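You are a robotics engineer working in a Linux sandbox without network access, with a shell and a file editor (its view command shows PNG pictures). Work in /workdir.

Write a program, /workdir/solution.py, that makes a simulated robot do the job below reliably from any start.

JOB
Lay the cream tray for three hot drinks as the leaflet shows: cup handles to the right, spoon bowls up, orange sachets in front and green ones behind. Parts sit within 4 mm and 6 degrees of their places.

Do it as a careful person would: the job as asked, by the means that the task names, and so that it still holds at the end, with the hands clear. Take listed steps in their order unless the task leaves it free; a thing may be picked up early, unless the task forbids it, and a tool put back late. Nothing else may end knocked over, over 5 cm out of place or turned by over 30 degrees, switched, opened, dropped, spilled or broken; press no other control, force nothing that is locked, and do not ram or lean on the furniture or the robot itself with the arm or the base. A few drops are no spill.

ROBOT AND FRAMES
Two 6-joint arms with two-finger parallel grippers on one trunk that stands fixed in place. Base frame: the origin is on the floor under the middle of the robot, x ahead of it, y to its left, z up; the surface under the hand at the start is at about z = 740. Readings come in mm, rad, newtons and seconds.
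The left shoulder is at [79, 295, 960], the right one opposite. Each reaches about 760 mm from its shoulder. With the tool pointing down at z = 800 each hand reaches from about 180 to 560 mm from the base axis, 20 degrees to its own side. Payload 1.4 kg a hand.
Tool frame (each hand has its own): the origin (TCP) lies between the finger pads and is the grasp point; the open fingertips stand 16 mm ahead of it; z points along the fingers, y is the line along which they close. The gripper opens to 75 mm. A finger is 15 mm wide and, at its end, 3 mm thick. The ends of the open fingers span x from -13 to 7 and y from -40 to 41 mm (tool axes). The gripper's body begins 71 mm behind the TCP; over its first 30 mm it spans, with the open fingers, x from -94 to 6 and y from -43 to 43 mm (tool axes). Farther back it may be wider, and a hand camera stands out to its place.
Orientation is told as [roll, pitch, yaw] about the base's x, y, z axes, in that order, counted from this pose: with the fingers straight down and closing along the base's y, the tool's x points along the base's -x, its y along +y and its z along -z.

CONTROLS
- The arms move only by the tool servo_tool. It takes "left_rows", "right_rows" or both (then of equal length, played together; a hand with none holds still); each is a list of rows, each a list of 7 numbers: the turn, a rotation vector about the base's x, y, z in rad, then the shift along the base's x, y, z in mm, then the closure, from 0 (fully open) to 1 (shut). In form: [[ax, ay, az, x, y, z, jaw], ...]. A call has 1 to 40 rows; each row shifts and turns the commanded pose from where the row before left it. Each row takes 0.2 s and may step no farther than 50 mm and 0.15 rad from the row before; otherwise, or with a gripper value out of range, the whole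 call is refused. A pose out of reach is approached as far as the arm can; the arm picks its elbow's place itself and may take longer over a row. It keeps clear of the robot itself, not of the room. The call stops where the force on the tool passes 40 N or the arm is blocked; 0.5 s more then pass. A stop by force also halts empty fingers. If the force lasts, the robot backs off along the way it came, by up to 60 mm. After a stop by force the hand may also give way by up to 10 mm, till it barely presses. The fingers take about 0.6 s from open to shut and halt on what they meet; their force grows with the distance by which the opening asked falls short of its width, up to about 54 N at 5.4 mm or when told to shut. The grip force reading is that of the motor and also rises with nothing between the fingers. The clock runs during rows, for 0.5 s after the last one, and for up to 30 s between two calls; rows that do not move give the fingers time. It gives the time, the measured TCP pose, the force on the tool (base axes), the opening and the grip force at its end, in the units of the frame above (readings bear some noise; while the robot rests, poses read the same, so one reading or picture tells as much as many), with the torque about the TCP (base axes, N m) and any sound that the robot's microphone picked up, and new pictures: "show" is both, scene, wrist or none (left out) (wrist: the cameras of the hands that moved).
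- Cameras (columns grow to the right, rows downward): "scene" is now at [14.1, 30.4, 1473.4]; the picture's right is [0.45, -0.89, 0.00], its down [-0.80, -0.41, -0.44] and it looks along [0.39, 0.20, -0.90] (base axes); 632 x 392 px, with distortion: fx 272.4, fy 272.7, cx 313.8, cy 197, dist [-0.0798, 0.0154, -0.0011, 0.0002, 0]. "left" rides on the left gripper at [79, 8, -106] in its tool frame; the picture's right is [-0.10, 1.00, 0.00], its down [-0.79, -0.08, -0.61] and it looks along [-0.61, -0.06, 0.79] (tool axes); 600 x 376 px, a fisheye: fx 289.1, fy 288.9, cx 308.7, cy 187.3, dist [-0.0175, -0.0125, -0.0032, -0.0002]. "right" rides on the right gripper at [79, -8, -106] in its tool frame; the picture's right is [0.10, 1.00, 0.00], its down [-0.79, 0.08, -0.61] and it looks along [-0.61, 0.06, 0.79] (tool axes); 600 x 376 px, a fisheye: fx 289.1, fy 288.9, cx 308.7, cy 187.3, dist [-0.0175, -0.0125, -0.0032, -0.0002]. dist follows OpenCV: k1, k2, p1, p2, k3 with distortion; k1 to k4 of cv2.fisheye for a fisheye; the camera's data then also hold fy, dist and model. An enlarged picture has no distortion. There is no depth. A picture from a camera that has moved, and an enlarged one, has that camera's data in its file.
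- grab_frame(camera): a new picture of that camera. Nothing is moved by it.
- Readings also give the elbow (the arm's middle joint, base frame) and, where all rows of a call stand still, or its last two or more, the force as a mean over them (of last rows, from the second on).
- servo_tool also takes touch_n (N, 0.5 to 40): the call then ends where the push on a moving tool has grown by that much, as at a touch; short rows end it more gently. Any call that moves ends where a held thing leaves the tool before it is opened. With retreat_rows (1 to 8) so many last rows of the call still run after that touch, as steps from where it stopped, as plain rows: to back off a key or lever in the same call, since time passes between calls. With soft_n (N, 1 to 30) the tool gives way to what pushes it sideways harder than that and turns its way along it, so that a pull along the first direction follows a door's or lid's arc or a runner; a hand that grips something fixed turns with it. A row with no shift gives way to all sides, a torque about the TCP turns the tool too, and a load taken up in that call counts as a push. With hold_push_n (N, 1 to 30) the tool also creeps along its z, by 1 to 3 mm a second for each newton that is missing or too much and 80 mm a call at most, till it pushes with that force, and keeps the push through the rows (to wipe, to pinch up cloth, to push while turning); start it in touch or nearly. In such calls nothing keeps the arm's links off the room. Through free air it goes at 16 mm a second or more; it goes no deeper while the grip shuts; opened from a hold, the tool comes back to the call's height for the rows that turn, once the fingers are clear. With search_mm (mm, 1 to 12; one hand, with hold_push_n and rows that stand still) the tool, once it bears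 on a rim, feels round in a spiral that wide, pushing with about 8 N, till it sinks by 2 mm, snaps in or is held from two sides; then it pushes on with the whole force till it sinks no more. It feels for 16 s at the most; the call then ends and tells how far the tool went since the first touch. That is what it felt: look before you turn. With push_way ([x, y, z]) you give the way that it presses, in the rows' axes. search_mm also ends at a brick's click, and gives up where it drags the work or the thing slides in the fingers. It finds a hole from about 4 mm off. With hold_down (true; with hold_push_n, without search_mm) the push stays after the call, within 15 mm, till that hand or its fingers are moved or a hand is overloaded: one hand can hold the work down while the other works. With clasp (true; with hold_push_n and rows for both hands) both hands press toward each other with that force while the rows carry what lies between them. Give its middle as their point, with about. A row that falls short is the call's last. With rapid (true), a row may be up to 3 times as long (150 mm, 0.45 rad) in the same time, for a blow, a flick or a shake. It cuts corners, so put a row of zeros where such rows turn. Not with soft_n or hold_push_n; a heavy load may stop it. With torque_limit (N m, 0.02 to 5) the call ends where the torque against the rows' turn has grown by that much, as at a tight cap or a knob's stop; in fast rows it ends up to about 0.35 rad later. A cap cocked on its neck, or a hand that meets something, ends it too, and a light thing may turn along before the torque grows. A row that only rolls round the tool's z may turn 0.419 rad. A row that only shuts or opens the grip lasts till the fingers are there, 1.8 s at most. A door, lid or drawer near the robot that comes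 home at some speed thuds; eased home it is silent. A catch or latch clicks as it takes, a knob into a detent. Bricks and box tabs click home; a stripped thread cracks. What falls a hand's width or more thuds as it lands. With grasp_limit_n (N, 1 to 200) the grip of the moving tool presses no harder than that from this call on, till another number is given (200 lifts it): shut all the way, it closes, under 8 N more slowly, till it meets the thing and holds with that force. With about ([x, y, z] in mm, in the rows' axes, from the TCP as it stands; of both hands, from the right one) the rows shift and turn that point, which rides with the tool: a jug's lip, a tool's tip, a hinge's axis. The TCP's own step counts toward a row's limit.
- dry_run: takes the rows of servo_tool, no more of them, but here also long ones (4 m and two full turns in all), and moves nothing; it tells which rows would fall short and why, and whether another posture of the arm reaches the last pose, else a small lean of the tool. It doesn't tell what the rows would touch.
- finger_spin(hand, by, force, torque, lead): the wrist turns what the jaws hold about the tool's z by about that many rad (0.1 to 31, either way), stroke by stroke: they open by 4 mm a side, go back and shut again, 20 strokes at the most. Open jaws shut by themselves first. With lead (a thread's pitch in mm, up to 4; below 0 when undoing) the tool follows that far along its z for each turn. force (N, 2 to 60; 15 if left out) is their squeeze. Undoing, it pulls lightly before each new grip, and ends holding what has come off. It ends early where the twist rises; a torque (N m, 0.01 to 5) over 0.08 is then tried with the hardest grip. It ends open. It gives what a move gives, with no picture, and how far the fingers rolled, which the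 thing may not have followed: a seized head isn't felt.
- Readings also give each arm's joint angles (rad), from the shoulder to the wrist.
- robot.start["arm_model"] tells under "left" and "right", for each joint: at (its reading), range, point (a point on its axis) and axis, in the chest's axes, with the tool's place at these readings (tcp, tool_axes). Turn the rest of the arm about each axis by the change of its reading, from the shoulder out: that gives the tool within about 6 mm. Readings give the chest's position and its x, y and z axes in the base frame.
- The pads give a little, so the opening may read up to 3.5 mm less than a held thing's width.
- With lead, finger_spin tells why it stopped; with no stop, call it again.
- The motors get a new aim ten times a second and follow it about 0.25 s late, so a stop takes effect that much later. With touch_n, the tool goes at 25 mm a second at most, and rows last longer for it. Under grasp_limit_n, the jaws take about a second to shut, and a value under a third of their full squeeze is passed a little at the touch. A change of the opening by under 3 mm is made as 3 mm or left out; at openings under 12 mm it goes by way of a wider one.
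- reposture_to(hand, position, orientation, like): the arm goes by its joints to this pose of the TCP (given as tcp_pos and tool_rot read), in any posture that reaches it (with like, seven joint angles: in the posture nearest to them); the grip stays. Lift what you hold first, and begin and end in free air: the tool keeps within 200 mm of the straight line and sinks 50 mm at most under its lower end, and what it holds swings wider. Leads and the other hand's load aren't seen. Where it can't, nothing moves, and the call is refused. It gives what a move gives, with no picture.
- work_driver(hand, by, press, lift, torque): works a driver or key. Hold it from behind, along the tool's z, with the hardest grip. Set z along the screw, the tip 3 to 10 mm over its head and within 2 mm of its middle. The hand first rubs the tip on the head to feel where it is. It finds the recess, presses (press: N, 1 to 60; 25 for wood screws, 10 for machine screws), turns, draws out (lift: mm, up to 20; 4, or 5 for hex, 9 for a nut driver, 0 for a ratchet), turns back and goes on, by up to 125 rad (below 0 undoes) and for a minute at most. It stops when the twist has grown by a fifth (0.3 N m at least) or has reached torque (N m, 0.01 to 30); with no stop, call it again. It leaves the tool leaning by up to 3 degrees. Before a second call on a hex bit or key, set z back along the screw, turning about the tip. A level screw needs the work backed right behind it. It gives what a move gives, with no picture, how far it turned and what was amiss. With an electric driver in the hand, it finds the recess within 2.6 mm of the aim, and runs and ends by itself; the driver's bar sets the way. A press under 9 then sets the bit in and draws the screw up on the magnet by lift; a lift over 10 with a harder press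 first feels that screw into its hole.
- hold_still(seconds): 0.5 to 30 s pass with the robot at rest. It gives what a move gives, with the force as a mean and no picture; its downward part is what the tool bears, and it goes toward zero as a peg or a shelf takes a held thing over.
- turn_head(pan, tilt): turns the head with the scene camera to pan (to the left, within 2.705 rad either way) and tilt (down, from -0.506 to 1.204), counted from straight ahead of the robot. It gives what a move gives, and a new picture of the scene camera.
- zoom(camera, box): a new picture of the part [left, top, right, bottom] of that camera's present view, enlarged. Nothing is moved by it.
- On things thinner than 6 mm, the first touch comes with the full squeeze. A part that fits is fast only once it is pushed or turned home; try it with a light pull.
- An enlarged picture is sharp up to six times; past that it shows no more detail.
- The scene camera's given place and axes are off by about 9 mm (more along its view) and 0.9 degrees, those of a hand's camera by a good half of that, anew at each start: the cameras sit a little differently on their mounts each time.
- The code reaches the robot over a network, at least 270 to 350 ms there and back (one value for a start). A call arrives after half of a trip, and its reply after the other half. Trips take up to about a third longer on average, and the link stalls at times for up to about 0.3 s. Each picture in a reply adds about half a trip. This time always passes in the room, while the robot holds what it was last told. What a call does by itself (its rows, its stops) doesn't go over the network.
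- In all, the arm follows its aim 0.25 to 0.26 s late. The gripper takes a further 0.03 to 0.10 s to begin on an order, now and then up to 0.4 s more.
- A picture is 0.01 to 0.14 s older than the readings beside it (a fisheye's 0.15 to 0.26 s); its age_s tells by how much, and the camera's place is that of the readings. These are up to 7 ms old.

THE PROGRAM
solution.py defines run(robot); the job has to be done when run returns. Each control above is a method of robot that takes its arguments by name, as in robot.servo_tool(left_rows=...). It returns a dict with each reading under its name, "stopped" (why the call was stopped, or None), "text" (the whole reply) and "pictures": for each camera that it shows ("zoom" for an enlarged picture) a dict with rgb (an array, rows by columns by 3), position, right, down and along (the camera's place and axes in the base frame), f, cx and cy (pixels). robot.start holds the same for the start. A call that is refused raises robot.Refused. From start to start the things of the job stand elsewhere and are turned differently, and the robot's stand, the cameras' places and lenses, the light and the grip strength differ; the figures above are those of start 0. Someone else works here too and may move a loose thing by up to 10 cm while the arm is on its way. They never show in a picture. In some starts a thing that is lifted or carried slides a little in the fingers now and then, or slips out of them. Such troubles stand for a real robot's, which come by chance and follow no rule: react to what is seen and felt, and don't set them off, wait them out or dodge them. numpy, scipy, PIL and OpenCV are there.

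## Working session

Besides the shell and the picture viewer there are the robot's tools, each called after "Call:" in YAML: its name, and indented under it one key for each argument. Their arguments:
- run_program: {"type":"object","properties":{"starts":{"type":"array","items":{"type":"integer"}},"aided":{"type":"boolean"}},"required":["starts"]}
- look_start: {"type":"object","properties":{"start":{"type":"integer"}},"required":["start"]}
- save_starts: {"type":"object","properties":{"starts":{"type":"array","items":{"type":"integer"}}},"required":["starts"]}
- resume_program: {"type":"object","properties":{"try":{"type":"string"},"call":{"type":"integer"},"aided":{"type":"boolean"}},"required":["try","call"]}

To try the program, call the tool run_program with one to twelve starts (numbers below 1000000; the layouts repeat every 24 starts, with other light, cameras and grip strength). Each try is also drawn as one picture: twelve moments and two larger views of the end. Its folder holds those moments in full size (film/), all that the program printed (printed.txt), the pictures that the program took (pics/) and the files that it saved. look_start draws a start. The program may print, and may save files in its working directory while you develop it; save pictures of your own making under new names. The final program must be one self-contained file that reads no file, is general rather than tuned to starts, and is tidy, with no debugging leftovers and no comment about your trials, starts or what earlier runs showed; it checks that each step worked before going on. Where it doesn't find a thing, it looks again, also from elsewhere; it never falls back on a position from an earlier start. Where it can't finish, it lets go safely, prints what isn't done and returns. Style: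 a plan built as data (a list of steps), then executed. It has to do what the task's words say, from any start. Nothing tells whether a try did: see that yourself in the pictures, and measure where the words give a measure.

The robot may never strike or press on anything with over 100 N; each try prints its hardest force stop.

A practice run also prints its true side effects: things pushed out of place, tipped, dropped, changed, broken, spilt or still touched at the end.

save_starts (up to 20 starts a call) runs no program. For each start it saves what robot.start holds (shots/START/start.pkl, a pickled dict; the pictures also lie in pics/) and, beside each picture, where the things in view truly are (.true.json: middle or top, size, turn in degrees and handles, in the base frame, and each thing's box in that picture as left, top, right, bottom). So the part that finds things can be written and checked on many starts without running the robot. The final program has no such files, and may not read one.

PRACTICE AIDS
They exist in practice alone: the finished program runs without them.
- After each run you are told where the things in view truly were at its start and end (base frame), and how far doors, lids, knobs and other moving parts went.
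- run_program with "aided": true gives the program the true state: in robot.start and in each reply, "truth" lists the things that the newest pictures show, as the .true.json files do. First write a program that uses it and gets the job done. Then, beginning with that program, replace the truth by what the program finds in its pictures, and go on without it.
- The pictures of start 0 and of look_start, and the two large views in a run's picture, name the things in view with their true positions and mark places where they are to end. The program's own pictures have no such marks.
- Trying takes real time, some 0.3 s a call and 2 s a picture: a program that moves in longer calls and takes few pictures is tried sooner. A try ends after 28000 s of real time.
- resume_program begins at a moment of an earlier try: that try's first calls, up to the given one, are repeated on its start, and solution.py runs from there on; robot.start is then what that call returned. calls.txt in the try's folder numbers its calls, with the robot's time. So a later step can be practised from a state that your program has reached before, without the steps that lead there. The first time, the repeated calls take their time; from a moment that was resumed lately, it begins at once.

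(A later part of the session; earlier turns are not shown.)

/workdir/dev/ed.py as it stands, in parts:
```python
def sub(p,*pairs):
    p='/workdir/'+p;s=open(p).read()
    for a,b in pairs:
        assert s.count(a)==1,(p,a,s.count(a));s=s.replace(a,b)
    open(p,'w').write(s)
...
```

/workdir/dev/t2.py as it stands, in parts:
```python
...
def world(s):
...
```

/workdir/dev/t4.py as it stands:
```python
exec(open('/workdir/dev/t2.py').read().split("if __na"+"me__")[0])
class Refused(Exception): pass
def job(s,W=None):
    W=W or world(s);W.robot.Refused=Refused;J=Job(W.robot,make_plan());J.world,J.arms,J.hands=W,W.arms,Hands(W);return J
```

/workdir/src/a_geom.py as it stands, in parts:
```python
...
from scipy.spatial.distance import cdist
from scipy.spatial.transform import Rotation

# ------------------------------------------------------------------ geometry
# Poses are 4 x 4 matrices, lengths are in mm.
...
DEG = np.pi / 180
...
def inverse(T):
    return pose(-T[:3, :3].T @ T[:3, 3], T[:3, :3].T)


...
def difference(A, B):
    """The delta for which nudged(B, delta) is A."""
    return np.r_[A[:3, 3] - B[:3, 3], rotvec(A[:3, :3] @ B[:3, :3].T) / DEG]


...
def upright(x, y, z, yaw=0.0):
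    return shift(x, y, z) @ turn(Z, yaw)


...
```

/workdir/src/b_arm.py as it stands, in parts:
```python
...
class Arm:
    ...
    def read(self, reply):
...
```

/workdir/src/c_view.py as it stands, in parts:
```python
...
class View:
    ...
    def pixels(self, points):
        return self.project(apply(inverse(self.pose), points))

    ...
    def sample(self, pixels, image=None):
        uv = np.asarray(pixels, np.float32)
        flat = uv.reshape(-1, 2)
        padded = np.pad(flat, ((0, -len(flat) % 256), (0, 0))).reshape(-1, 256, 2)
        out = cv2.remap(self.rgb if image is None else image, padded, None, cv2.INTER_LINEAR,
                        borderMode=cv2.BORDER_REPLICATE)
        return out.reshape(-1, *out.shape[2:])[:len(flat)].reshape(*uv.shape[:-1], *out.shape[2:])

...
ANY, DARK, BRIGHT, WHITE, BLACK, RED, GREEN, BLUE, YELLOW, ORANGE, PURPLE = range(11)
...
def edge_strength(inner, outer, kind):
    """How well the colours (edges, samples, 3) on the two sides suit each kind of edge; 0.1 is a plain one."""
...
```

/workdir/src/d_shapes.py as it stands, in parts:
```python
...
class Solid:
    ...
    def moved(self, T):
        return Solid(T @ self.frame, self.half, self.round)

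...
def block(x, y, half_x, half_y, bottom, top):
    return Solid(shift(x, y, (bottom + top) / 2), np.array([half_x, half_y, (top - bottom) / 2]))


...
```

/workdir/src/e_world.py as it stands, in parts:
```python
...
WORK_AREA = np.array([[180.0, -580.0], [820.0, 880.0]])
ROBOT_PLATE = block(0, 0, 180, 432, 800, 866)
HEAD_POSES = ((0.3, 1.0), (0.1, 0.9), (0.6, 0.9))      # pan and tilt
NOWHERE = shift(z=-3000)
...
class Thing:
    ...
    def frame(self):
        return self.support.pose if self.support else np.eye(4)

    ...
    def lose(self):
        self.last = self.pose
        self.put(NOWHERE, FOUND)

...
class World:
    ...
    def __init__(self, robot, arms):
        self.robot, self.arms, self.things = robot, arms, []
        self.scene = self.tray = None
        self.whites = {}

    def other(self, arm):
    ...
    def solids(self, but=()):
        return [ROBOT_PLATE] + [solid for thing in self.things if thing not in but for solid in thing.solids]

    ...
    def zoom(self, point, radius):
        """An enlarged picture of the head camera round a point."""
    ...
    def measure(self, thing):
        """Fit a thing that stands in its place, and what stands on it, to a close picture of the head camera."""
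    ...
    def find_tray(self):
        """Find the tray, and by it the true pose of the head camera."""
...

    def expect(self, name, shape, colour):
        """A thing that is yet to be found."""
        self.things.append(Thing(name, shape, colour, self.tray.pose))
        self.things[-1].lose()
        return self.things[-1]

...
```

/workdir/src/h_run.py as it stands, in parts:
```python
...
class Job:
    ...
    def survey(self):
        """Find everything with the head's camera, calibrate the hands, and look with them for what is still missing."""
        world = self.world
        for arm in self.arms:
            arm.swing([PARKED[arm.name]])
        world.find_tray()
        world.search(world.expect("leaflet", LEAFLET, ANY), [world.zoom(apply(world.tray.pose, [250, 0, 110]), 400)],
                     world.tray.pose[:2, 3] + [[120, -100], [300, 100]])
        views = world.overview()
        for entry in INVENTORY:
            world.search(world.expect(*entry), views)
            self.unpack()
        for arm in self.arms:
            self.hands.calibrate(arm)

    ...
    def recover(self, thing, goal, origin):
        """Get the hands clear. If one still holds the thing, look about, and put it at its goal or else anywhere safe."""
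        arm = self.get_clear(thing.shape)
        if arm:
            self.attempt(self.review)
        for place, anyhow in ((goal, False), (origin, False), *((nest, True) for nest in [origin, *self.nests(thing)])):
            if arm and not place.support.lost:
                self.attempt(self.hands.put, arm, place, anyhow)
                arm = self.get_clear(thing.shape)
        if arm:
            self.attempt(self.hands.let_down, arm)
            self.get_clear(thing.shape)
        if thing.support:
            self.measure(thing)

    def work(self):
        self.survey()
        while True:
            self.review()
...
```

View /workdir/m.png

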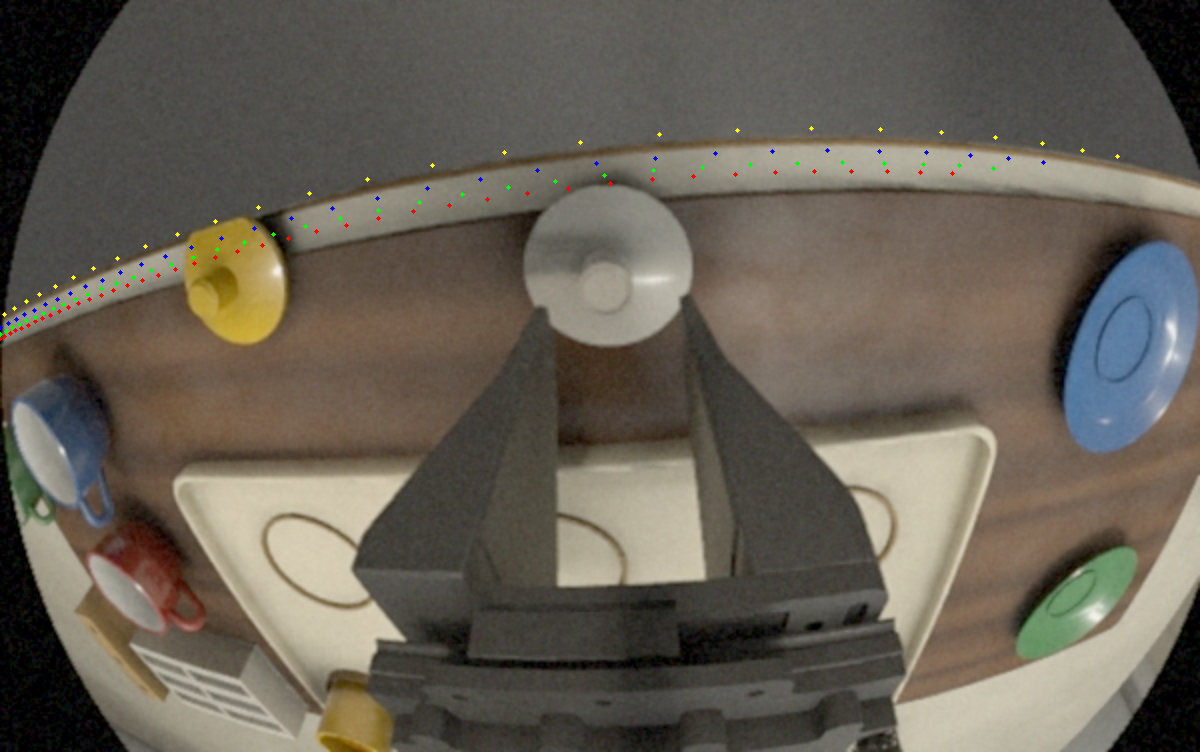

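```bash
cd /workdir; cat dev/ss.py; python3 dev/ss.py '032_start128' | cut -c1-200;  python3 dev/ss.py '032_start136' | cut -c1-200
```

```text
import sys,glob,re,numpy as np
# spoon story: per move: route, then for the moved spoon: placed(yaw err mine) / measured mine / true
N=np.array([[91.3,148.7,0],[62.8,132.2,-120],[62.8,165.2,120]]);E=[]
w=lambda a,p=360:(a+p/2)%p-p/2
for r in sorted(glob.glob('/workdir/runs/'+sys.argv[1])):
    out=[];cur=None
    for l in open(r+'/log.txt'):
        f=l.split()
        if l.startswith('route'): out.append(f"\n  {f[1][0]}{f[-3][0]}{f[-4]}{'S'*(f[-2]!='True')}{'H'*(f[-1]=='True')}") if f[1] in('spoon','holder') else 0;cur=None
        if l.startswith('  lead'): out.append(f'lead{float(f[1]):+.0f}')
        if l.startswith('TROUBLE'): out.append('<'+l[8:70].strip()+'>')
        if (l.startswith('placed') or l.startswith('measure')) and ('spoon' in l or 'holder' in l):
            m=np.array(l.split('mine')[1].split()[:5],float);t=np.array(l.split('TRUE')[1].split(),float) if 'TRUE' in l else m*np.nan
            if 'holder' in l:
                if l[0]=='m': out.append(f"H{w(m[3],120):+.0f}/{w(t[3],120):+.0f}")
                continue
            k=np.linalg.norm(N[:,:2]-m[:2],axis=1).argmin()
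            if np.linalg.norm(N[k,:2]-m[:2])>15: continue
            if np.linalg.norm(t[:2]-m[:2])>8: t=t*np.nan
            if l[0]=='p': cur=k;out.append(f"{'BRL'[k]}:{w(m[3]-N[k,2]):+.0f}")
            else:
                E.append((k,w(m[3]-t[3]),m[4]-t[4],*(m[:2]-t[:2])))
                if k==cur or len(sys.argv)>2: out.append(f"{'brl'[k]}[{np.linalg.norm(m[:2]-N[k,:2]):.1f}/{np.linalg.norm(t[:2]-N[k,:2]):.1f} y{w(m[3]-N[k,2]):+.0f}/{w(t[3]-N[k,2]):+.0f} t{m[4]:.0f}/{t[4]:.0f}]")
    print(r.split('_')[-1],*out)
E=np.array(E)
for k in range(3): e=E[E[:,0]==k][:,1:];print('BRL'[k],len(e),np.nanmean(e,0).round(1),np.nanstd(e,0).round(1))
start128 
  hl2.6 H+1/+1 
  sr15.8H B:-0 H-1/+0 b[2.5/1.8 y-1/-1 t3/3] 
  sl2.4 B:+1 H-2/-1 b[2.4/1.7 y-0/+1 t2/3] 
  sr15.7H R:+0 H+2/-1 r[1.1/3.0 y+2/+1 t1/0] 
  sr27.2H L:+1 H+3/+3 l[2.2/2.9 y-1/+2 t1/0] <Trouble('the yellow jar slipped from the right hand') call 977> H+3/+3
B 5 [-0.7 -0.2  0.4  0.2] [2.6 0.6 0.4 0.5]
R 3 [1.5 0.5 1.3 0.7] [0.9 0.2 0.3 0.1]
L 2 [-2.1  0.8  1.1 -0.1] [1.1 0.1 0.3 0. ]
start136 
  hl3.5 H+5/+6 
  hl0.0 H-0/-1 
  sr15.5H B:-2 H-6/-6 b[3.9/4.8 y-5/+0 t0/0] 
  sr15.8H lead+6 R:-4 H-6/-6 r[2.5/2.8 y-5/-6 t2/3] 
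  sr26.0H lead+6 L:-2 H-5/-5 l[0.6/0.3 y-2/-2 t2/2] <Trouble('the blue saucer is not where it should be') call 981> H-6/-5
B 4 [-0.2  0.2 -0.   0.8] [2.8 0.2 0.3 0.2]
R 3 [ 0.6 -0.4  0.6  0.4] [0.9 0.3 0.2 0.4]
L 2 [ 0.5 -0.1  0.  -0.5] [0.3 0.3 0.1 0. ]
```

```bash
cd /workdir; awk '/===== spoon 1/{n++} n>=1 && n<=2' runs/032_start136/log.txt | grep -v -E "approach|  at \[|doubts|width" | cut -c1-230 | head -60
```

```text
===== spoon 1 call 526 clock 995.6 cpu 82
route spoon 15.5 right True True
L092 c530 cam[-0.3 0.4 -0.4 0.1 0.1 -0.0] sspo 0.83/30 [0.2 -0.0 -0.0 0.1 0.0 -1.0] ssta 1.00/55 [0.0 -0.3 0.0 -0.0 0.0 -0.0] tray 0.94/16
L093 c532 cam[0.0 -0.4 0.0 0.0 -0.0 -0.1] sspo 0.86/28 [0.1 0.0 -0.0 -0.1 -0.1 -0.6] ssta 1.00/51 [0.0 0.2 -0.0 -0.0 -0.0 0.0] tray 0.00/0
L094 c539 cam[-0.2 -0.3 -0.0 -0.0 -0.0 0.0] sspo 0.81/26 [-0.0 -0.0 0.0 0.0 -0.1 0.1] ssta 0.98/44 [-0.0 0.2 0.0 -0.0 -0.0 -0.1] tray 0.00/0
L095 c547 cam[0.2 0.3 0.0 0.0 -0.0 -0.0] sspo 0.86/22 [1.0 -0.1 0.4 0.0 -1.9 -0.4] tray 0.00/0
  meeting 8.24
L096 c551 cam[-0.1 0.1 0.6 -0.0 0.1 0.1] sspo 0.90/68 [1.4 -0.1 1.7 0.1 0.2 -0.2] tray 0.96/658
L097 c554 cam[0.5 -0.3 0.1 -0.0 -0.1 0.0] sspo 0.89/72 [-0.2 0.3 -0.4 0.1 0.3 -0.1] tray 0.98/533
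L098 c557 cam[0.2 -0.1 -0.1 0.0 0.0 0.1] sspo 0.90/71 [-0.0 0.0 -0.1 0.1 0.2 0.3] tray 0.97/477
L099 c564 cam[0.1 0.1 -0.0 0.0 0.0 0.0] sspo 0.95/20 [0.0 0.0 -0.0 -0.1 0.0 0.4] tray 0.99/283
  released 24.0
L100 c574 cam[-0.1 0.0 -0.1 -0.0 0.0 -0.0] sspo 0.92/60 [-0.1 0.0 -1.1 -0.1 0.1 -0.1] tray 0.98/474
  put cost 2.54 [2.5 inf inf inf]
L101 c579 cam[-0.2 0.3 0.0 0.1 0.0 -0.0] hhol 0.70/258 [0.5 0.3 0.0 0.0 -0.1 -1.2] sspo 0.84/37 [0.5 -0.1 0.5 0.2 1.1 0.5] tray 0.95/301
  lower 82.0 [ 0.7  0.9 -2.2 -0.3 -0.2 -1.2] [-0.4  0.8  1.8] mine 72.6 148.3 40.6 -1.3 0.0 TRUE 72.0 148.0 40.0 119.0 0.0
L102 c585 cam[0.3 0.1 -0.2 0.0 -0.1 0.0] sspo 0.85/13 [0.0 0.0 0.0 0.0 0.5 0.2] tray 0.94/309
  lower 59.8 [-1.8 -1.9  0.2 -1.3  0.8  1.1] [-1.8  1.1 -0.6] mine 72.7 148.3 40.6 -0.5 0.0 TRUE 72.0 148.0 40.0 119.0 0.0
  at rim [-0.5  0.0  0.2 -1.1  0.7  1.1]
L103! c603 cam[0.1 0.2 -0.5 -0.0 -0.1 -0.0] sspo 0.73/11 [-2.0 0.0 -1.0 0.0 -0.8 -0.0] tray 0.97/154
  lower 0 [ 0.3  3.6 -0.4  0.9  0.2 -1.0] [0.3 0.3 0.9] mine 73.0 148.0 40.6 -1.6 0.0 TRUE 72.0 147.0 40.0 114.0 0.0
  released 24.0
L104 c612 cam[0.1 0.3 0.0 0.1 -0.1 0.1] sspo 0.95/21 [0.1 -0.2 -0.0 1.4 0.3 -0.3] tray 0.92/363
placed spoon 1.8/1.6 mine 92.4 145.1 68.5 -1.7 1.5 TRUE 92.0 144.0 69.0 0.0 0.0
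measure L105 holder 0.79/182 #0 0.79 mine 73.2 147.4 40.6 -5.7 0.0 TRUE 72.0 147.0 40.0 114.0 0.0
measure L105 spoon 0.97/30 #0 0.97 mine 92.3 144.9 68.6 -4.9 0.5 TRUE 92.0 144.0 69.0 0.0 0.0
===== spoon 1 call 616 clock 1191.5 cpu 104
route spoon 15.8 right True True
L106! c619 cam[0.2 0.7 -0.0 0.1 -0.0 0.0] sspo 0.65/20 [0.2 0.2 -0.0 -1.8 0.1 -0.9] ssta 0.96/72 [0.3 -1.3 0.0 -0.0 -0.0 1.1] tray 0.93/15
L107! c621 cam[0.1 -0.1 0.0 0.0 -0.0 -0.0] sspo 0.65/23 [-0.1 0.1 0.0 -2.0 -0.2 -0.4] ssta 0.98/53 [-0.1 0.2 0.0 -0.0 0.0 0.2] tray 0.00/0
L108! c628 cam[0.0 -0.2 -0.0 -0.0 -0.0 -0.0] sspo 0.77/22 [-0.1 -0.2 -0.0 4.1 0.5 -1.5] ssta 0.90/48 [-0.1 0.3 -0.0 -0.0 0.0 -0.0] tray 0.00/0
L109 c640 cam[0.2 -0.1 0.0 -0.0 -0.0 -0.0] sspo 0.70/23 [0.1 -0.1 0.3 -0.1 -0.4 -0.4] tray 0.00/0
  meeting 7.08
L110 c644 cam[0.7 0.1 -0.1 -0.1 0.2 0.1] sspo 0.77/74 [1.0 -0.1 -0.8 -0.2 0.0 -0.9] tray 0.98/587
L111 c647 cam[0.1 -0.0 0.0 -0.0 -0.0 0.0] sspo 0.82/98 [-0.2 0.0 0.6 0.1 0.2 0.0] tray 0.99/268
L112 c650 cam[0.2 -0.0 -0.0 0.0 -0.0 0.0] sspo 0.85/98 [-0.2 0.1 0.3 0.1 0.0 0.1] tray 0.99/268
L113 c657 cam[0.0 0.0 0.1 -0.0 -0.0 -0.0] sspo 0.92/49 [-0.1 0.0 -0.0 0.1 0.1 -0.1] tray 0.00/0
  released 24.0
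L114 c667 cam[0.1 -0.1 0.1 -0.0 0.0 -0.0] sspo 0.82/88 [-0.7 0.2 -0.0 -0.2 -0.0 0.2] tray 0.98/264
  put cost 4.72 [4.7 inf inf inf]
L115 c671 cam[0.4 0.2 0.2 0.0 -0.0 0.0] hhol 0.76/160 [-0.1 0.0 -0.0 0.0 0.0 1.1] sspo 0.98/86 [0.1 0.2 0.3 -0.2 -0.4 0.4] tray 0.94/290
  lower 82.0 [-0.2 -0.0  0.0  0.1 -0.5  0.5] [ 1.6 -0.8  0.5] mine 73.1 147.4 40.6 -4.6 0.0 TRUE 72.0 147.0 40.0 114.0 0.0
L116 c677 cam[-0.0 0.2 -0.3 -0.0 0.0 0.0] sspo 0.97/78 [0.4 0.1 -0.1 -0.3 0.2 0.4] tray 0.93/303
  lower 59.8 [ 0.7 -0.5  0.2 -0.1  0.1  0.4] [-1.5 -0.3  0.9] mine 72.9 147.3 40.7 -4.3 0.0 TRUE 72.0 147.0 40.0 114.0 0.0
  at rim [ 0.5  0.3  0.6 -0.2 -0.1  0.1]
L117 c691 cam[-0.4 -0.2 0.0 0.0 -0.0 -0.0] sspo 0.96/26 [-0.1 0.1 -0.0 -0.1 -0.0 0.6] tray 0.93/90
  lower 0 [ 0.3 -0.0 -3.1  0.0 -0.7  0.9] [-1.1 -0.5  1.2] mine 73.0 147.5 40.4 -4.0 0.0 TRUE 72.0 147.0 40.0 114.0 0.0
  lead 5.68
  released 24.0
L118 c704 cam[-0.1 -0.2 0.1 0.0 -0.0 -0.0] sspo 0.95/65 [0.1 0.3 0.0 -0.2 -2.1 -1.2] tray 0.94/443
placed spoon 2.2/3.1 mine 60.4 132.8 68.3 -124.2 2.1 TRUE 60.0 132.0 69.0 234.0 3.0
measure L119 holder 0.77/154 #1 0.75 mine 73.5 147.9 40.4 -5.6 0.0 TRUE 73.0 148.0 40.0 114.0 0.0
measure L119 spoon 0.77/26 #0 0.77 mine 92.3 146.0 68.5 -3.4 0.2 TRUE 92.0 145.0 69.0 -6.0 0.0
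measure L119 spoon 0.97/29 #0 0.97 mine 60.4 133.0 68.3 -125.1 2.1 TRUE 60.0 132.0 69.0 234.0 3.0
```

```bash
cd /workdir; for s in 109 124 133 139 121 110 118 104 127; do python3 dev/ss.py 032_start$s | grep -v -E "^[BRL] " | cut -c1-170; done
```

```text
start109 
  hl1.9 H-0/-1 
  sr39.4H B:+0 H+2/+2 b[4.8/4.4 y+2/-1 t4/6] 
  sl12.2 lead-2 B:-4 H+2/+2 b[5.4/4.3 y-1/-2 t4/6] 
  sl13.3 lead-2 B:+0 H+2/+1 b[5.6/4.3 y+0/+0 t4/5] 
  sl14.8 lead-2 B:-2 H+1/+1 b[5.1/4.3 y-1/+1 t4/5] 
  sr15.9H R:+0 H+0/+0 r[1.9/3.6 y-1/+1 t1/0] 
  sr24.5H L:-1 H-0/+2 l[1.4/2.5 y-3/+1 t1/1] 
  sl23.1 B:+2 H-1/+1 b[6.2/4.3 y+0/+0 t4/5] 
  sl26.1 B:-1 H-1/+1 b[6.2/5.3 y-2/-1 t4/5] H+0/+1 
  sl12.0 R:+1 H-1/+0 r[1.5/2.2 y-1/+0 t2/2] 
  sl26.6 B:-2 H-1/+0 b[6.1/5.3 y-1/-1 t4/5] 
  sl18.3 B:-1 H+0/+0 b[5.6/5.3 y+1/+0 t3/5] H+1/+0
start124 
  hl5.6 H-2/-2 
  sr29.2H lead+2 B:-2 H-4/-5 b[3.1/2.8 y-6/-3 t1/0] 
  sr15.4H lead+4 R:-1 H-3/-4 r[1.4/1.8 y-1/-1 t1/2] 
  sr25.8SH lead+3 L:-62 H-4/-4 l[1.5/0.3 y-62/-63 t0/0] 
  sl0.9 lead+4 L:-4 H-6/-6 l[4.5/4.2 y-2/-3 t2/2] 
  sl3.5 lead+6 L:-7 H-8/-8 l[5.0/5.7 y-5/-8 t1/2] 
  sl3.6 lead+8 L:-6 H-6/-7 l[4.7/5.0 y-4/-7 t2/2] 
  sl6.6 lead+6 L:-6 H-7/-8 l[5.2/5.0 y-4/-7 t2/2] 
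  sl9.6 lead+7 L:-6 H-6/-7 l[2.2/2.3 y-4/-7 t2/3] 
  sl14.4 lead+6 L:-7 H-6/-7 l[2.1/2.8 y-4/-7 t0/0] 
  sl16.0 lead+6 L:-7 H-7/-8 l[5.1/5.0 y-4/-7 t2/2] 
  sl19.2 lead+7 L:-7 H-7/-8 l[3.5/3.6 y-5/-6 t0/0] 
  sl21.6 lead+7 L:-8 H-6/-7 l[2.1/2.2 y-6/-8 t0/0] 
  sl10.3 lead+6 B:-4 H-7/-7 b[2.0/2.1 y-2/-4 t0/0] H-7/-7 
  sl25.0 lead+7 L:-6 H-5/-4 l[2.9/3.0 y-4/-10 t2/2] H-4/-4 
  sl3.2 lead+4 R:+1 H+0/+1 r[1.2/1.2 y+1/+1 t0/1] <again Trouble('there is no way to bring the spoon to its place> <again Trouble('there is no way to bring the spoon to i
  sl24.2 L:-2 H+0/-1 l[4.7/3.6 y+1/-3 t2/2]
start133 
  hl1.9 H+1/+1 
  sr29.9H B:-4 H+1/+1 b[5.8/5.3 y-1/-1 t4/6] 
  sl12.6 B:+1 H-1/-2 b[5.5/4.4 y-0/+2 t4/5] 
  sl15.0 B:-1 H-2/-2 b[6.3/5.3 y-1/-2 t4/6] 
  sl15.9 lead+2 B:-1 H-1/-1 b[5.6/5.3 y-1/-1 t4/5] 
  sr15.2H R:+0 H-0/-1 r[1.0/2.2 y+1/+0 t1/1] 
  sr20.3H L:-1 H-2/-2 l[2.3/3.3 y-1/+0 t1/0] H-2/-2 
  sl22.9 lead+2 B:-6 H-2/-3 b[5.6/5.3 y-4/-2 t4/6] 
  sl26.5 lead+2 B:-2 H-0/-1 b[6.0/4.5 y-1/-2 t4/5] 
  sl27.6 B:-3 H+3/+0 b[6.2/5.5 y+1/-2 t4/6] 
  sl29.8 lead-3 B:-1 H+3/-1 b[6.0/5.3 y+2/+0 t5/6] 
  sl32.1 lead-3 B:-3 H-0/-1 b[6.0/5.3 y-3/-4 t4/5] 
  sl8.6 R:+1 H+1/-1 r[0.8/2.2 y+2/+0 t2/2] 
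  sl7.5 L:-4 H-2/+0 l[1.8/2.5 y-5/-6 t0/0]
start139 
  hl8.7 H-0/-1 
  sr22.2H B:-2 H-2/-3 b[2.1/2.6 y-5/-2 t0/0] 
  sr17.4H lead+2 R:+1 H-2/-3 r[1.5/0.6 y+1/+0 t1/2] 
  sr26.2SH lead+2 L:-30 H-2/-3 l[1.2/3.2 y-29/-32 t0/0] 
  sl15.6 lead+2 B:+1 H-2/-3 b[3.5/2.4 y+0/+1 t3/4] 
  sl5.7 lead+2 L:-3 H-5/-7 l[2.3/5.1 y-2/-4 t0/0] 
  sl7.9 lead+5 L:-5 H-6/-7 l[2.6/4.4 y-3/-5 t0/0] 
  sl10.5 lead+6 L:-5 H-5/-6 l[1.6/2.7 y-3/-5 t0/0] H-4/-6 H-5/-6
start121 
  hl4.8 H+0/+0 
  sr33.8SH B:-149 H+1/+1 b[0.5/0.8 y-149/-151 t0/0] 
  sl9.1 B:-3 H+1/+0 b[2.8/3.2 y-2/-3 t2/2] 
  sr15.2H R:+1 H+1/+0 r[0.5/2.2 y+2/+1 t1/2] 
  sr25.9SH L:-88 H+1/+0 l[1.0/1.2 y-88/-89 t0/0] 
  sl20.3 B:+1 H+2/+2 b[1.3/1.5 y+1/+1 t1/1] 
  sl1.0 lead-2 L:-2 H-2/-3 l[1.3/2.2 y-2/-2 t0/0] <Trouble('the yellow lid is not where it should be') call 1242> H-2/-3
start110 
  hl4.1 H+1/+1 
  sr31.1H B:-1 H+1/+0 b[1.4/1.8 y-0/-1 t1/0] 
  sr14.4H R:+0 H-0/-1 r[1.6/4.0 y+0/+0 t0/0] 
  sr26.8H L:+1 H+2/+1 l[1.6/1.4 y-1/+0 t2/2] 
  sl49.7 lead-2 B:-3 H+1/+0 b[0.4/1.8 y-1/-3 t1/0] <Trouble('the green cup is not where it should be') call 1404 c> H+1/+0
start118 
  hl3.2 H+2/+2 
  sr15.1H lead-3 B:-1 H+0/-1 b[2.8/2.8 y+0/+3 t2/2] 
  sr14.9H R:-0 H+0/-1 r[1.1/2.8 y+0/+1 t1/1] 
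  sr20.2H L:-1 H+1/+1 l[1.8/2.0 y-1/+0 t1/0] 
  sl1.1 R:+2 H+4/+3 r[1.0/0.8 y+3/+1 t2/3] 
  sl5.2 lead-4 B:+0 H+4/+3 b[1.4/0.4 y+2/+0 t0/0] H+4/+3
start104 
  hl2.7 <Trouble('the holder slipped from the left hand') call 561 carr> 
  hl2.8 H+0/+1 
  sr15.8H B:-0 H-1/+0 b[2.9/2.8 y+0/-1 t3/3] 
  sl2.4 B:-2 H-0/+0 b[2.9/2.8 y-2/-2 t3/3] 
  sr15.8H R:+2 H-1/+0 r[1.2/2.2 y+1/+2 t0/0] 
  sr26.0SH L:-90 H+4/+0 l[2.1/3.0 y-86/-90 t0/0] 
  sl0.9 lead-5 L:-4 H+1/+0 l[2.4/1.8 y-2/-3 t1/0] 
  sl3.9 B:-2 H-2/-3 b[0.2/0.8 y-2/+0 t1/2] <Trouble('the left hand did not get the yellow lid') call 1239> <Trouble('the yellow lid is not where it should be') call 1250>
start127 
  hl4.1 H+0/+1 
  sl15.2S B:+29 H+1/+1 b[1.4/2.7 y+28/+29 t1/2] 
  sl0.2 B:+0 H+0/+1 b[4.6/3.3 y-1/+1 t4/4] 
  sl0.9 B:-2 H+1/+1 b[1.1/0.9 y-2/-1 t0/0] 
  sr18.0H R:+2 H+1/+1 r[1.7/0.1 y+1/+3 t1/1] 
  sl10.6 L:-1 H+2/+2 l[1.3/3.3 y-0/+0 t1/0] 
  sl3.7 lead-2 R:+0 H+2/+2 r[0.7/1.1 y+1/+1 t0/0] <again Trouble('there is no way to bring the yellow lid to its> <again Trouble('there is no way to bring the yellow lid 
```

```bash
cd /workdir; for s in 128 109; do echo == $s; grep -E "^=====|^measure.*(spoon|holder)" runs/032_start$s/log.txt | awk '/===== holder/{f=1} f' | tail -$((s==128?32:36)) | sed 's/ call [0-9]*//; s/cpu.*//' | cut -c1-130; done
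```

```text
== 128
===== holder 1 clock 925.4 
measure L091 holder 0.79/199 #0 0.79 mine 72.8 149.5 40.6 0.7 0.0 TRUE 72.0 150.0 40.0 121.0 0.0
===== spoon 1 clock 1002.8 
measure L105 holder 0.78/185 #0 0.78 mine 71.7 148.9 40.4 -0.9 0.0 TRUE 71.0 149.0 40.0 120.0 0.0
measure L105 spoon 0.93/29 #0 0.93 mine 93.8 148.8 68.3 -1.1 2.7 TRUE 93.0 148.0 69.0 -1.0 3.0
===== spoon 2 clock 1178.7 
measure L114 holder 0.80/183 #2 0.78 mine 71.1 148.9 40.9 -1.5 0.0 TRUE 71.0 149.0 40.0 119.0 0.0
measure L114 spoon 0.93/29 #0 0.93 mine 90.8 146.4 68.8 -0.4 1.8 TRUE 91.0 147.0 69.0 1.0 3.0
===== spoon 1 clock 1285.9 
measure L128 holder 0.77/140 #0 0.77 mine 71.7 149.1 40.3 1.5 0.0 TRUE 71.0 149.0 40.0 119.0 0.0
measure L128 spoon 0.80/20 #4 0.67 mine 89.9 147.6 68.4 5.0 2.1 TRUE 90.0 147.0 69.0 1.0 2.0
measure L128 spoon 0.96/28 #0 0.96 mine 61.8 131.8 68.3 -117.6 0.7 TRUE 60.0 131.0 69.0 241.0 0.0
===== spoon 1 clock 1459.3 
measure L146 holder 0.76/135 #0 0.76 mine 71.7 149.8 40.2 2.8 0.0 TRUE 71.0 149.0 40.0 123.0 0.0
measure L146 spoon 0.96/23 #0 0.96 mine 93.6 151.1 68.4 5.0 2.3 TRUE 93.0 151.0 69.0 8.0 2.0
measure L146 spoon 1.00/29 #0 1.00 mine 63.1 132.7 68.6 -114.4 0.3 TRUE 62.0 132.0 69.0 243.0 0.0
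measure L146 spoon 1.00/24 #0 1.00 mine 60.7 165.9 68.2 118.8 0.9 TRUE 60.0 166.0 69.0 122.0 0.0
===== white jar 1 clock 1692.5 
===== yellow jar 1 clock 1782.5 
===== yellow jar 2 clock 1842.7 
===== white lid 1 clock 1924.9 
===== yellow lid 1 clock 2017.4 
===== blue saucer 1 clock 2103.0 
===== green saucer 1 clock 2181.0 
===== red saucer 1 clock 2256.2 
===== red cup 1 clock 2333.1 
===== green cup 1 clock 2423.6 
===== blue cup 1 clock 2510.0 
measure L247 holder 0.77/133 #0 0.77 mine 71.9 149.6 40.3 2.7 0.0 TRUE 71.0 150.0 40.0 123.0 0.0
measure L247 spoon 1.00/23 #0 1.00 mine 93.8 150.9 68.5 5.0 2.3 TRUE 93.0 151.0 69.0 8.0 2.0
measure L247 spoon 0.93/28 #0 0.93 mine 63.1 132.5 68.8 -116.5 0.4 TRUE 62.0 132.0 69.0 243.0 0.0
measure L247 spoon 0.96/24 #0 0.96 mine 61.4 165.8 68.3 121.0 0.7 TRUE 60.0 166.0 69.0 122.0 0.0
== 109
measure L208 spoon 0.84/19 #0 0.84 mine 85.1 148.8 68.3 -1.9 3.9 TRUE 86.0 149.0 69.0 -1.0 5.0
measure L208 spoon 1.00/29 #0 1.00 mine 59.9 131.7 68.8 -117.8 0.9 TRUE 60.0 131.0 69.0 242.0 0.0
measure L208 spoon 1.00/24 #2 0.80 mine 58.9 165.0 68.6 117.1 1.5 TRUE 60.0 166.0 69.0 117.0 0.0
===== white jar 1 clock 2488.8 
===== yellow jar 1 clock 2575.0 
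===== white lid 1 clock 2654.6 
===== yellow lid 1 clock 2743.4 
===== blue saucer 1 clock 2826.1 
===== green saucer 1 clock 2906.8 
===== red saucer 1 clock 2985.2 
measure L272 holder 0.72/127 #0 0.72 mine 70.8 148.8 40.3 0.4 0.0 TRUE 70.0 149.0 40.0 1.0 0.0
measure L272 spoon 0.84/19 #0 0.84 mine 85.7 149.2 68.0 -0.9 4.2 TRUE 86.0 149.0 69.0 -1.0 6.0
measure L272 spoon 0.96/28 #0 0.96 mine 60.9 131.7 68.6 -114.2 0.5 TRUE 60.0 131.0 69.0 242.0 0.0
measure L272 spoon 0.92/24 #0 0.92 mine 60.0 165.3 68.3 115.0 1.3 TRUE 60.0 166.0 69.0 117.0 0.0
===== spoon 2 clock 3060.5 
measure L281 holder 0.78/125 #0 0.78 mine 70.6 148.4 40.5 -0.7 0.0 TRUE 70.0 148.0 40.0 0.0 0.0
measure L281 spoon 0.74/19 #0 0.74 mine 85.4 148.5 68.4 -0.4 4.5 TRUE 86.0 149.0 69.0 -1.0 6.0
measure L281 spoon 0.97/30 #0 0.97 mine 62.7 130.7 68.5 -120.6 2.0 TRUE 61.0 131.0 69.0 240.0 2.0
measure L281 spoon 0.88/25 #0 0.88 mine 60.2 165.1 68.7 112.8 1.0 TRUE 60.0 166.0 69.0 116.0 0.0
===== spoon 7 clock 3160.9 
measure L290 holder 0.75/126 #0 0.75 mine 70.3 148.2 40.7 -1.0 0.0 TRUE 70.0 148.0 40.0 0.0 0.0
measure L290 spoon 0.72/25 #0 0.72 mine 85.2 148.2 68.6 -0.7 4.1 TRUE 86.0 148.0 69.0 -1.0 5.0
measure L290 spoon 0.97/30 #4 0.64 mine 60.6 131.8 68.6 -119.7 0.8 TRUE 60.0 132.0 69.0 237.0 0.0
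measure L290 spoon 0.86/22 #2 0.71 mine 55.8 162.1 68.6 115.9 5.0 TRUE 62.0 166.0 69.0 112.0 3.0
===== spoon 8 clock 3275.6 
measure L299 holder 0.75/124 #0 0.75 mine 70.3 148.4 40.5 -0.0 0.0 TRUE 70.0 148.0 40.0 0.0 0.0
measure L299 spoon 0.71/17 #0 0.71 mine 85.7 148.4 68.4 0.8 3.2 TRUE 86.0 148.0 69.0 0.0 5.0
measure L299 spoon 1.00/30 #0 1.00 mine 61.4 132.0 68.6 -120.6 0.8 TRUE 61.0 132.0 69.0 236.0 0.0
measure L299 spoon 0.92/25 #1 0.74 mine 60.0 164.5 68.7 115.8 0.3 TRUE 60.0 165.0 69.0 112.0 0.0
===== red cup 1 clock 3388.5 
===== green cup 1 clock 3480.6 
===== blue cup 1 clock 3559.5 
measure L333 holder 0.74/125 #0 0.74 mine 70.8 148.5 40.6 1.0 0.0 TRUE 70.0 148.0 40.0 0.0 0.0
measure L333 spoon 0.82/17 #0 0.82 mine 86.2 148.8 68.5 1.8 3.2 TRUE 86.0 148.0 69.0 0.0 5.0
measure L333 spoon 0.93/29 #0 0.93 mine 61.8 132.0 68.8 -120.2 0.6 TRUE 61.0 132.0 69.0 236.0 0.0
measure L333 spoon 0.69/29 #0 0.69 mine 61.0 164.4 68.8 117.2 0.3 TRUE 60.0 165.0 69.0 112.0 0.0
```

```bash
cd /workdir; awk '/===== spoon 1/{f=1} f' runs/032_start109/log.txt | grep -E "route|put cost|lower|at rim|nudged|released|placed|lead" | head -36 | cut -c1-170
```

```text
route spoon 39.4 right True True
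  released 24.0
  put cost 18.78 [ inf  inf  inf 18.8]
  lower 82.0 [ 3.7  5.3 -5.0  0.9 -0.6 -0.7] [-1.7 -0.7 -0.8] mine 72.9 148.0 40.6 -1.2 0.0 TRUE 72.0 148.0 40.0 -1.0 0.0
  lower 59.8 [-0.0  0.6 -0.0  0.2  0.7 -0.4] [-0.2 -0.7 -0.4] mine 72.9 148.0 40.5 -2.1 0.0 TRUE 72.0 148.0 40.0 -1.0 0.0
  at rim [-0.3  0.1  0.5  0.3  0.8 -0.4]
  lower 0 [ 0.2 -0.3 -2.0 -0.2  0.6  0.1] [-0.9  1.0 -0.8] mine 72.9 148.0 40.5 -2.1 0.0 TRUE 70.0 147.0 40.0 2.0 1.0
  nudged [ 3.6  0.4  0.7 -0.2 -1.0 -0.1] 7.0
  released -22.0
placed spoon 4.5/4.5 mine 87.0 148.6 67.7 -0.0 4.5 TRUE 87.0 148.0 69.0 -1.0 6.0
route spoon 12.2 left True False
  put cost 10.86 [ inf  inf  inf 10.9]
  lower 82.0 [ 4.1 -1.2  0.4 -1.5 -0.4 -0.5] [ 0.0 -0.4 -0.7] mine 71.5 148.1 40.2 0.3 0.0 TRUE 70.0 148.0 40.0 1.0 0.0
  lower 59.8 [-0.1  1.1 -0.2  0.6  0.1 -0.5] [-3.4 -0.4 -1.1] mine 71.5 148.0 40.2 -0.6 0.0 TRUE 70.0 148.0 40.0 1.0 0.0
  at rim [-0.3  0.3 -1.1  0.7 -0.3 -0.4]
  lower 0 [-0.1  0.3 -1.1 -0.2  0.5  1.0] [-0.6  1.1 -0.2] mine 71.3 148.3 40.4 0.2 0.0 TRUE 71.0 148.0 40.0 3.0 0.0
  lead -2.19
  nudged [-0.3 -0.1  0.2 -0.1 -0.3 -0.1] 7.0
  released -22.0
placed spoon 4.0/4.3 mine 86.1 148.3 68.2 -3.6 3.7 TRUE 87.0 149.0 69.0 -2.0 6.0
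route spoon 13.3 left True False
  put cost 10.47 [ inf  inf  inf 10.5]
  lower 82.0 [ 1.8  0.9  1.3  0.3 -0.3  0.1] [2.5 0.3 0.1] mine 70.8 147.9 40.8 2.6 0.0 TRUE 71.0 148.0 40.0 1.0 0.0
  lower 59.8 [ 1.4  1.4  0.3  0.7 -0.5 -1.3] [-2.9  0.5 -1.9] mine 70.7 147.9 40.8 1.5 0.0 TRUE 71.0 148.0 40.0 1.0 0.0
  at rim [ 0.0  0.6 -0.2  0.7 -0.5 -1.4]
  lower 0 [-0.6 -1.0 -1.4 -0.1  0.7 -0.5] [ 1.9  0.6 -0.1] mine 70.4 148.1 40.8 1.5 0.0 TRUE 70.0 149.0 40.0 2.0 1.0
  lead -2.42
  nudged [-0.1  0.2 -0.5 -0.1 -0.3 -0.2] 7.0
  released -22.0
placed spoon 3.9/4.2 mine 85.8 148.6 68.5 0.5 4.2 TRUE 87.0 149.0 69.0 0.0 5.0
route spoon 14.8 left True False
  put cost 9.74 [inf inf inf 9.7]
  lower 82.0 [ 4.2  1.4  0.8  0.0 -0.8  0.7] [ 3.5  0.2 -0.3] mine 71.2 148.5 40.3 1.8 0.0 TRUE 70.0 148.0 40.0 2.0 0.0
  lower 59.8 [-2.1 -0.4  0.4 -0.4  1.0 -0.4] [-2.1 -0.2 -0.1] mine 71.1 148.7 40.3 1.4 0.0 TRUE 70.0 148.0 40.0 2.0 0.0
  at rim [-0.0  0.0  0.7 -0.3  1.1 -0.5]
  lower 0 [-0.6 -0.1 -1.2 -0.5  0.5 -0.6] [0.5 0.4 0.0] mine 70.9 148.6 40.6 1.1 0.0 TRUE 70.0 148.0 40.0 1.0 0.0
```

```bash
cd /workdir; cat dev/ed.py; cat > dev/e.py <<'E'
from ed import *
sub('src/a_geom.py',("from scipy.spatial.transform import Rotation\n","from scipy.spatial.transform import Rotation\nfrom scipy.stats import siegelslopes\n"))
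sub('src/e_world.py',
("ROBOT_PLATE = block(0, 0, 180, 432, 800, 866)\n","PLATE_FRONT, PLATE_TOP = 163.5, 860.0      # the plate that carries the arms\n"),
("        self.scene = self.tray = None\n","        self.scene = self.tray = None\n        self.plate = block(0, 0, PLATE_FRONT + 2.5, 440, 800, PLATE_TOP + 3)\n"),
("return [ROBOT_PLATE] + [","return [self.plate] + ["),
("    def expect(self, name, shape, colour):",'''    def find_plate(self):
        """The robot's plate hides the front of the table. Its edge is the first change outward from its plain top."""
        view = self.zoom(np.array([PLATE_FRONT, 0, PLATE_TOP]), 260)
        x, y = np.meshgrid(np.arange(-36.0, 36), np.arange(-200.0, 201, 8))
        colours = view.sample(view.pixels(np.stack([x + PLATE_FRONT, y, np.full_like(x, PLATE_TOP)], -1)))
        colours = cv2.blur(colours, (1, 3))
        change = edge_strength(colours[:, :-4], colours[:, 4:], np.full(len(y), ANY))
        slope, offset = siegelslopes(x[0, 3 + (change > 0.045).argmax(1)], y[:, 0])
        self.plate = self.plate.moved(upright(offset, 0, 0, -slope / DEG))
        note("plate", offset, -slope / DEG)

    def expect(self, name, shape, colour):'''))
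sub('src/h_run.py',("        world.find_tray()\n","        world.find_tray()\n        world.find_plate()\n"),
("""        if thing.support:
            self.measure(thing)

    def work""","""        if thing.support:
            self.measure(thing)
        elif not thing.lost:
            thing.lose()

    def work"""))
E
cd dev; python3 e.py; cd ..; cat > dev/t24.py <<'E'
exec(open('/workdir/dev/t4.py').read())
def note(*a): pass
for s in range(24):
    W=world(s);p=W.plate.frame.copy();W.find_plate();print(s,difference(inverse(W.TT)@W.plate.frame,p)[[0,5]],end='; ')
E
python3 dev/t24.py
```

```text
def sub(p,*pairs):
    p='/workdir/'+p;s=open(p).read()
    for a,b in pairs:
        assert s.count(a)==1,(p,a,s.count(a));s=s.replace(a,b)
    open(p,'w').write(s)
def cut(p,a,b,new):
    p='/workdir/'+p;s=open(p).read();i=s.index(a);j=s.index(b,i) if b else len(s);open(p,'w').write(s[:i]+new+s[j:])
0 [-1.31 -0.06]; 1 [-0.84  0.11]; 2 [-1.41 -0.22]; 3 [-1.35  0.06]; 4 [-0.59  0.14]; 5 [-2.96 -0.49]; 6 [-1.47 -0.14]; 7 [-3.13 -0.33]; 8 [-1.99 -0.29]; 9 [-1.51  0.01]; 10 [-0.38 -0.08]; 11 [-1.55  0.08]; 12 [-1.01  0.16]; 13 [-0.17  0.32]; 14 [ 0.35 -0.08]; 15 [-1.27 -0.21]; 16 [-2.46 -0.26]; 17 [-1.59 -0.06]; 18 [-1.5  -0.06]; 19 [1.25 0.58]; 20 [-1.42 -0.11]; 21 [-1.42 -0.1 ]; 22 [0.23 0.43]; 23 [-0.22 -0.14]; 
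```

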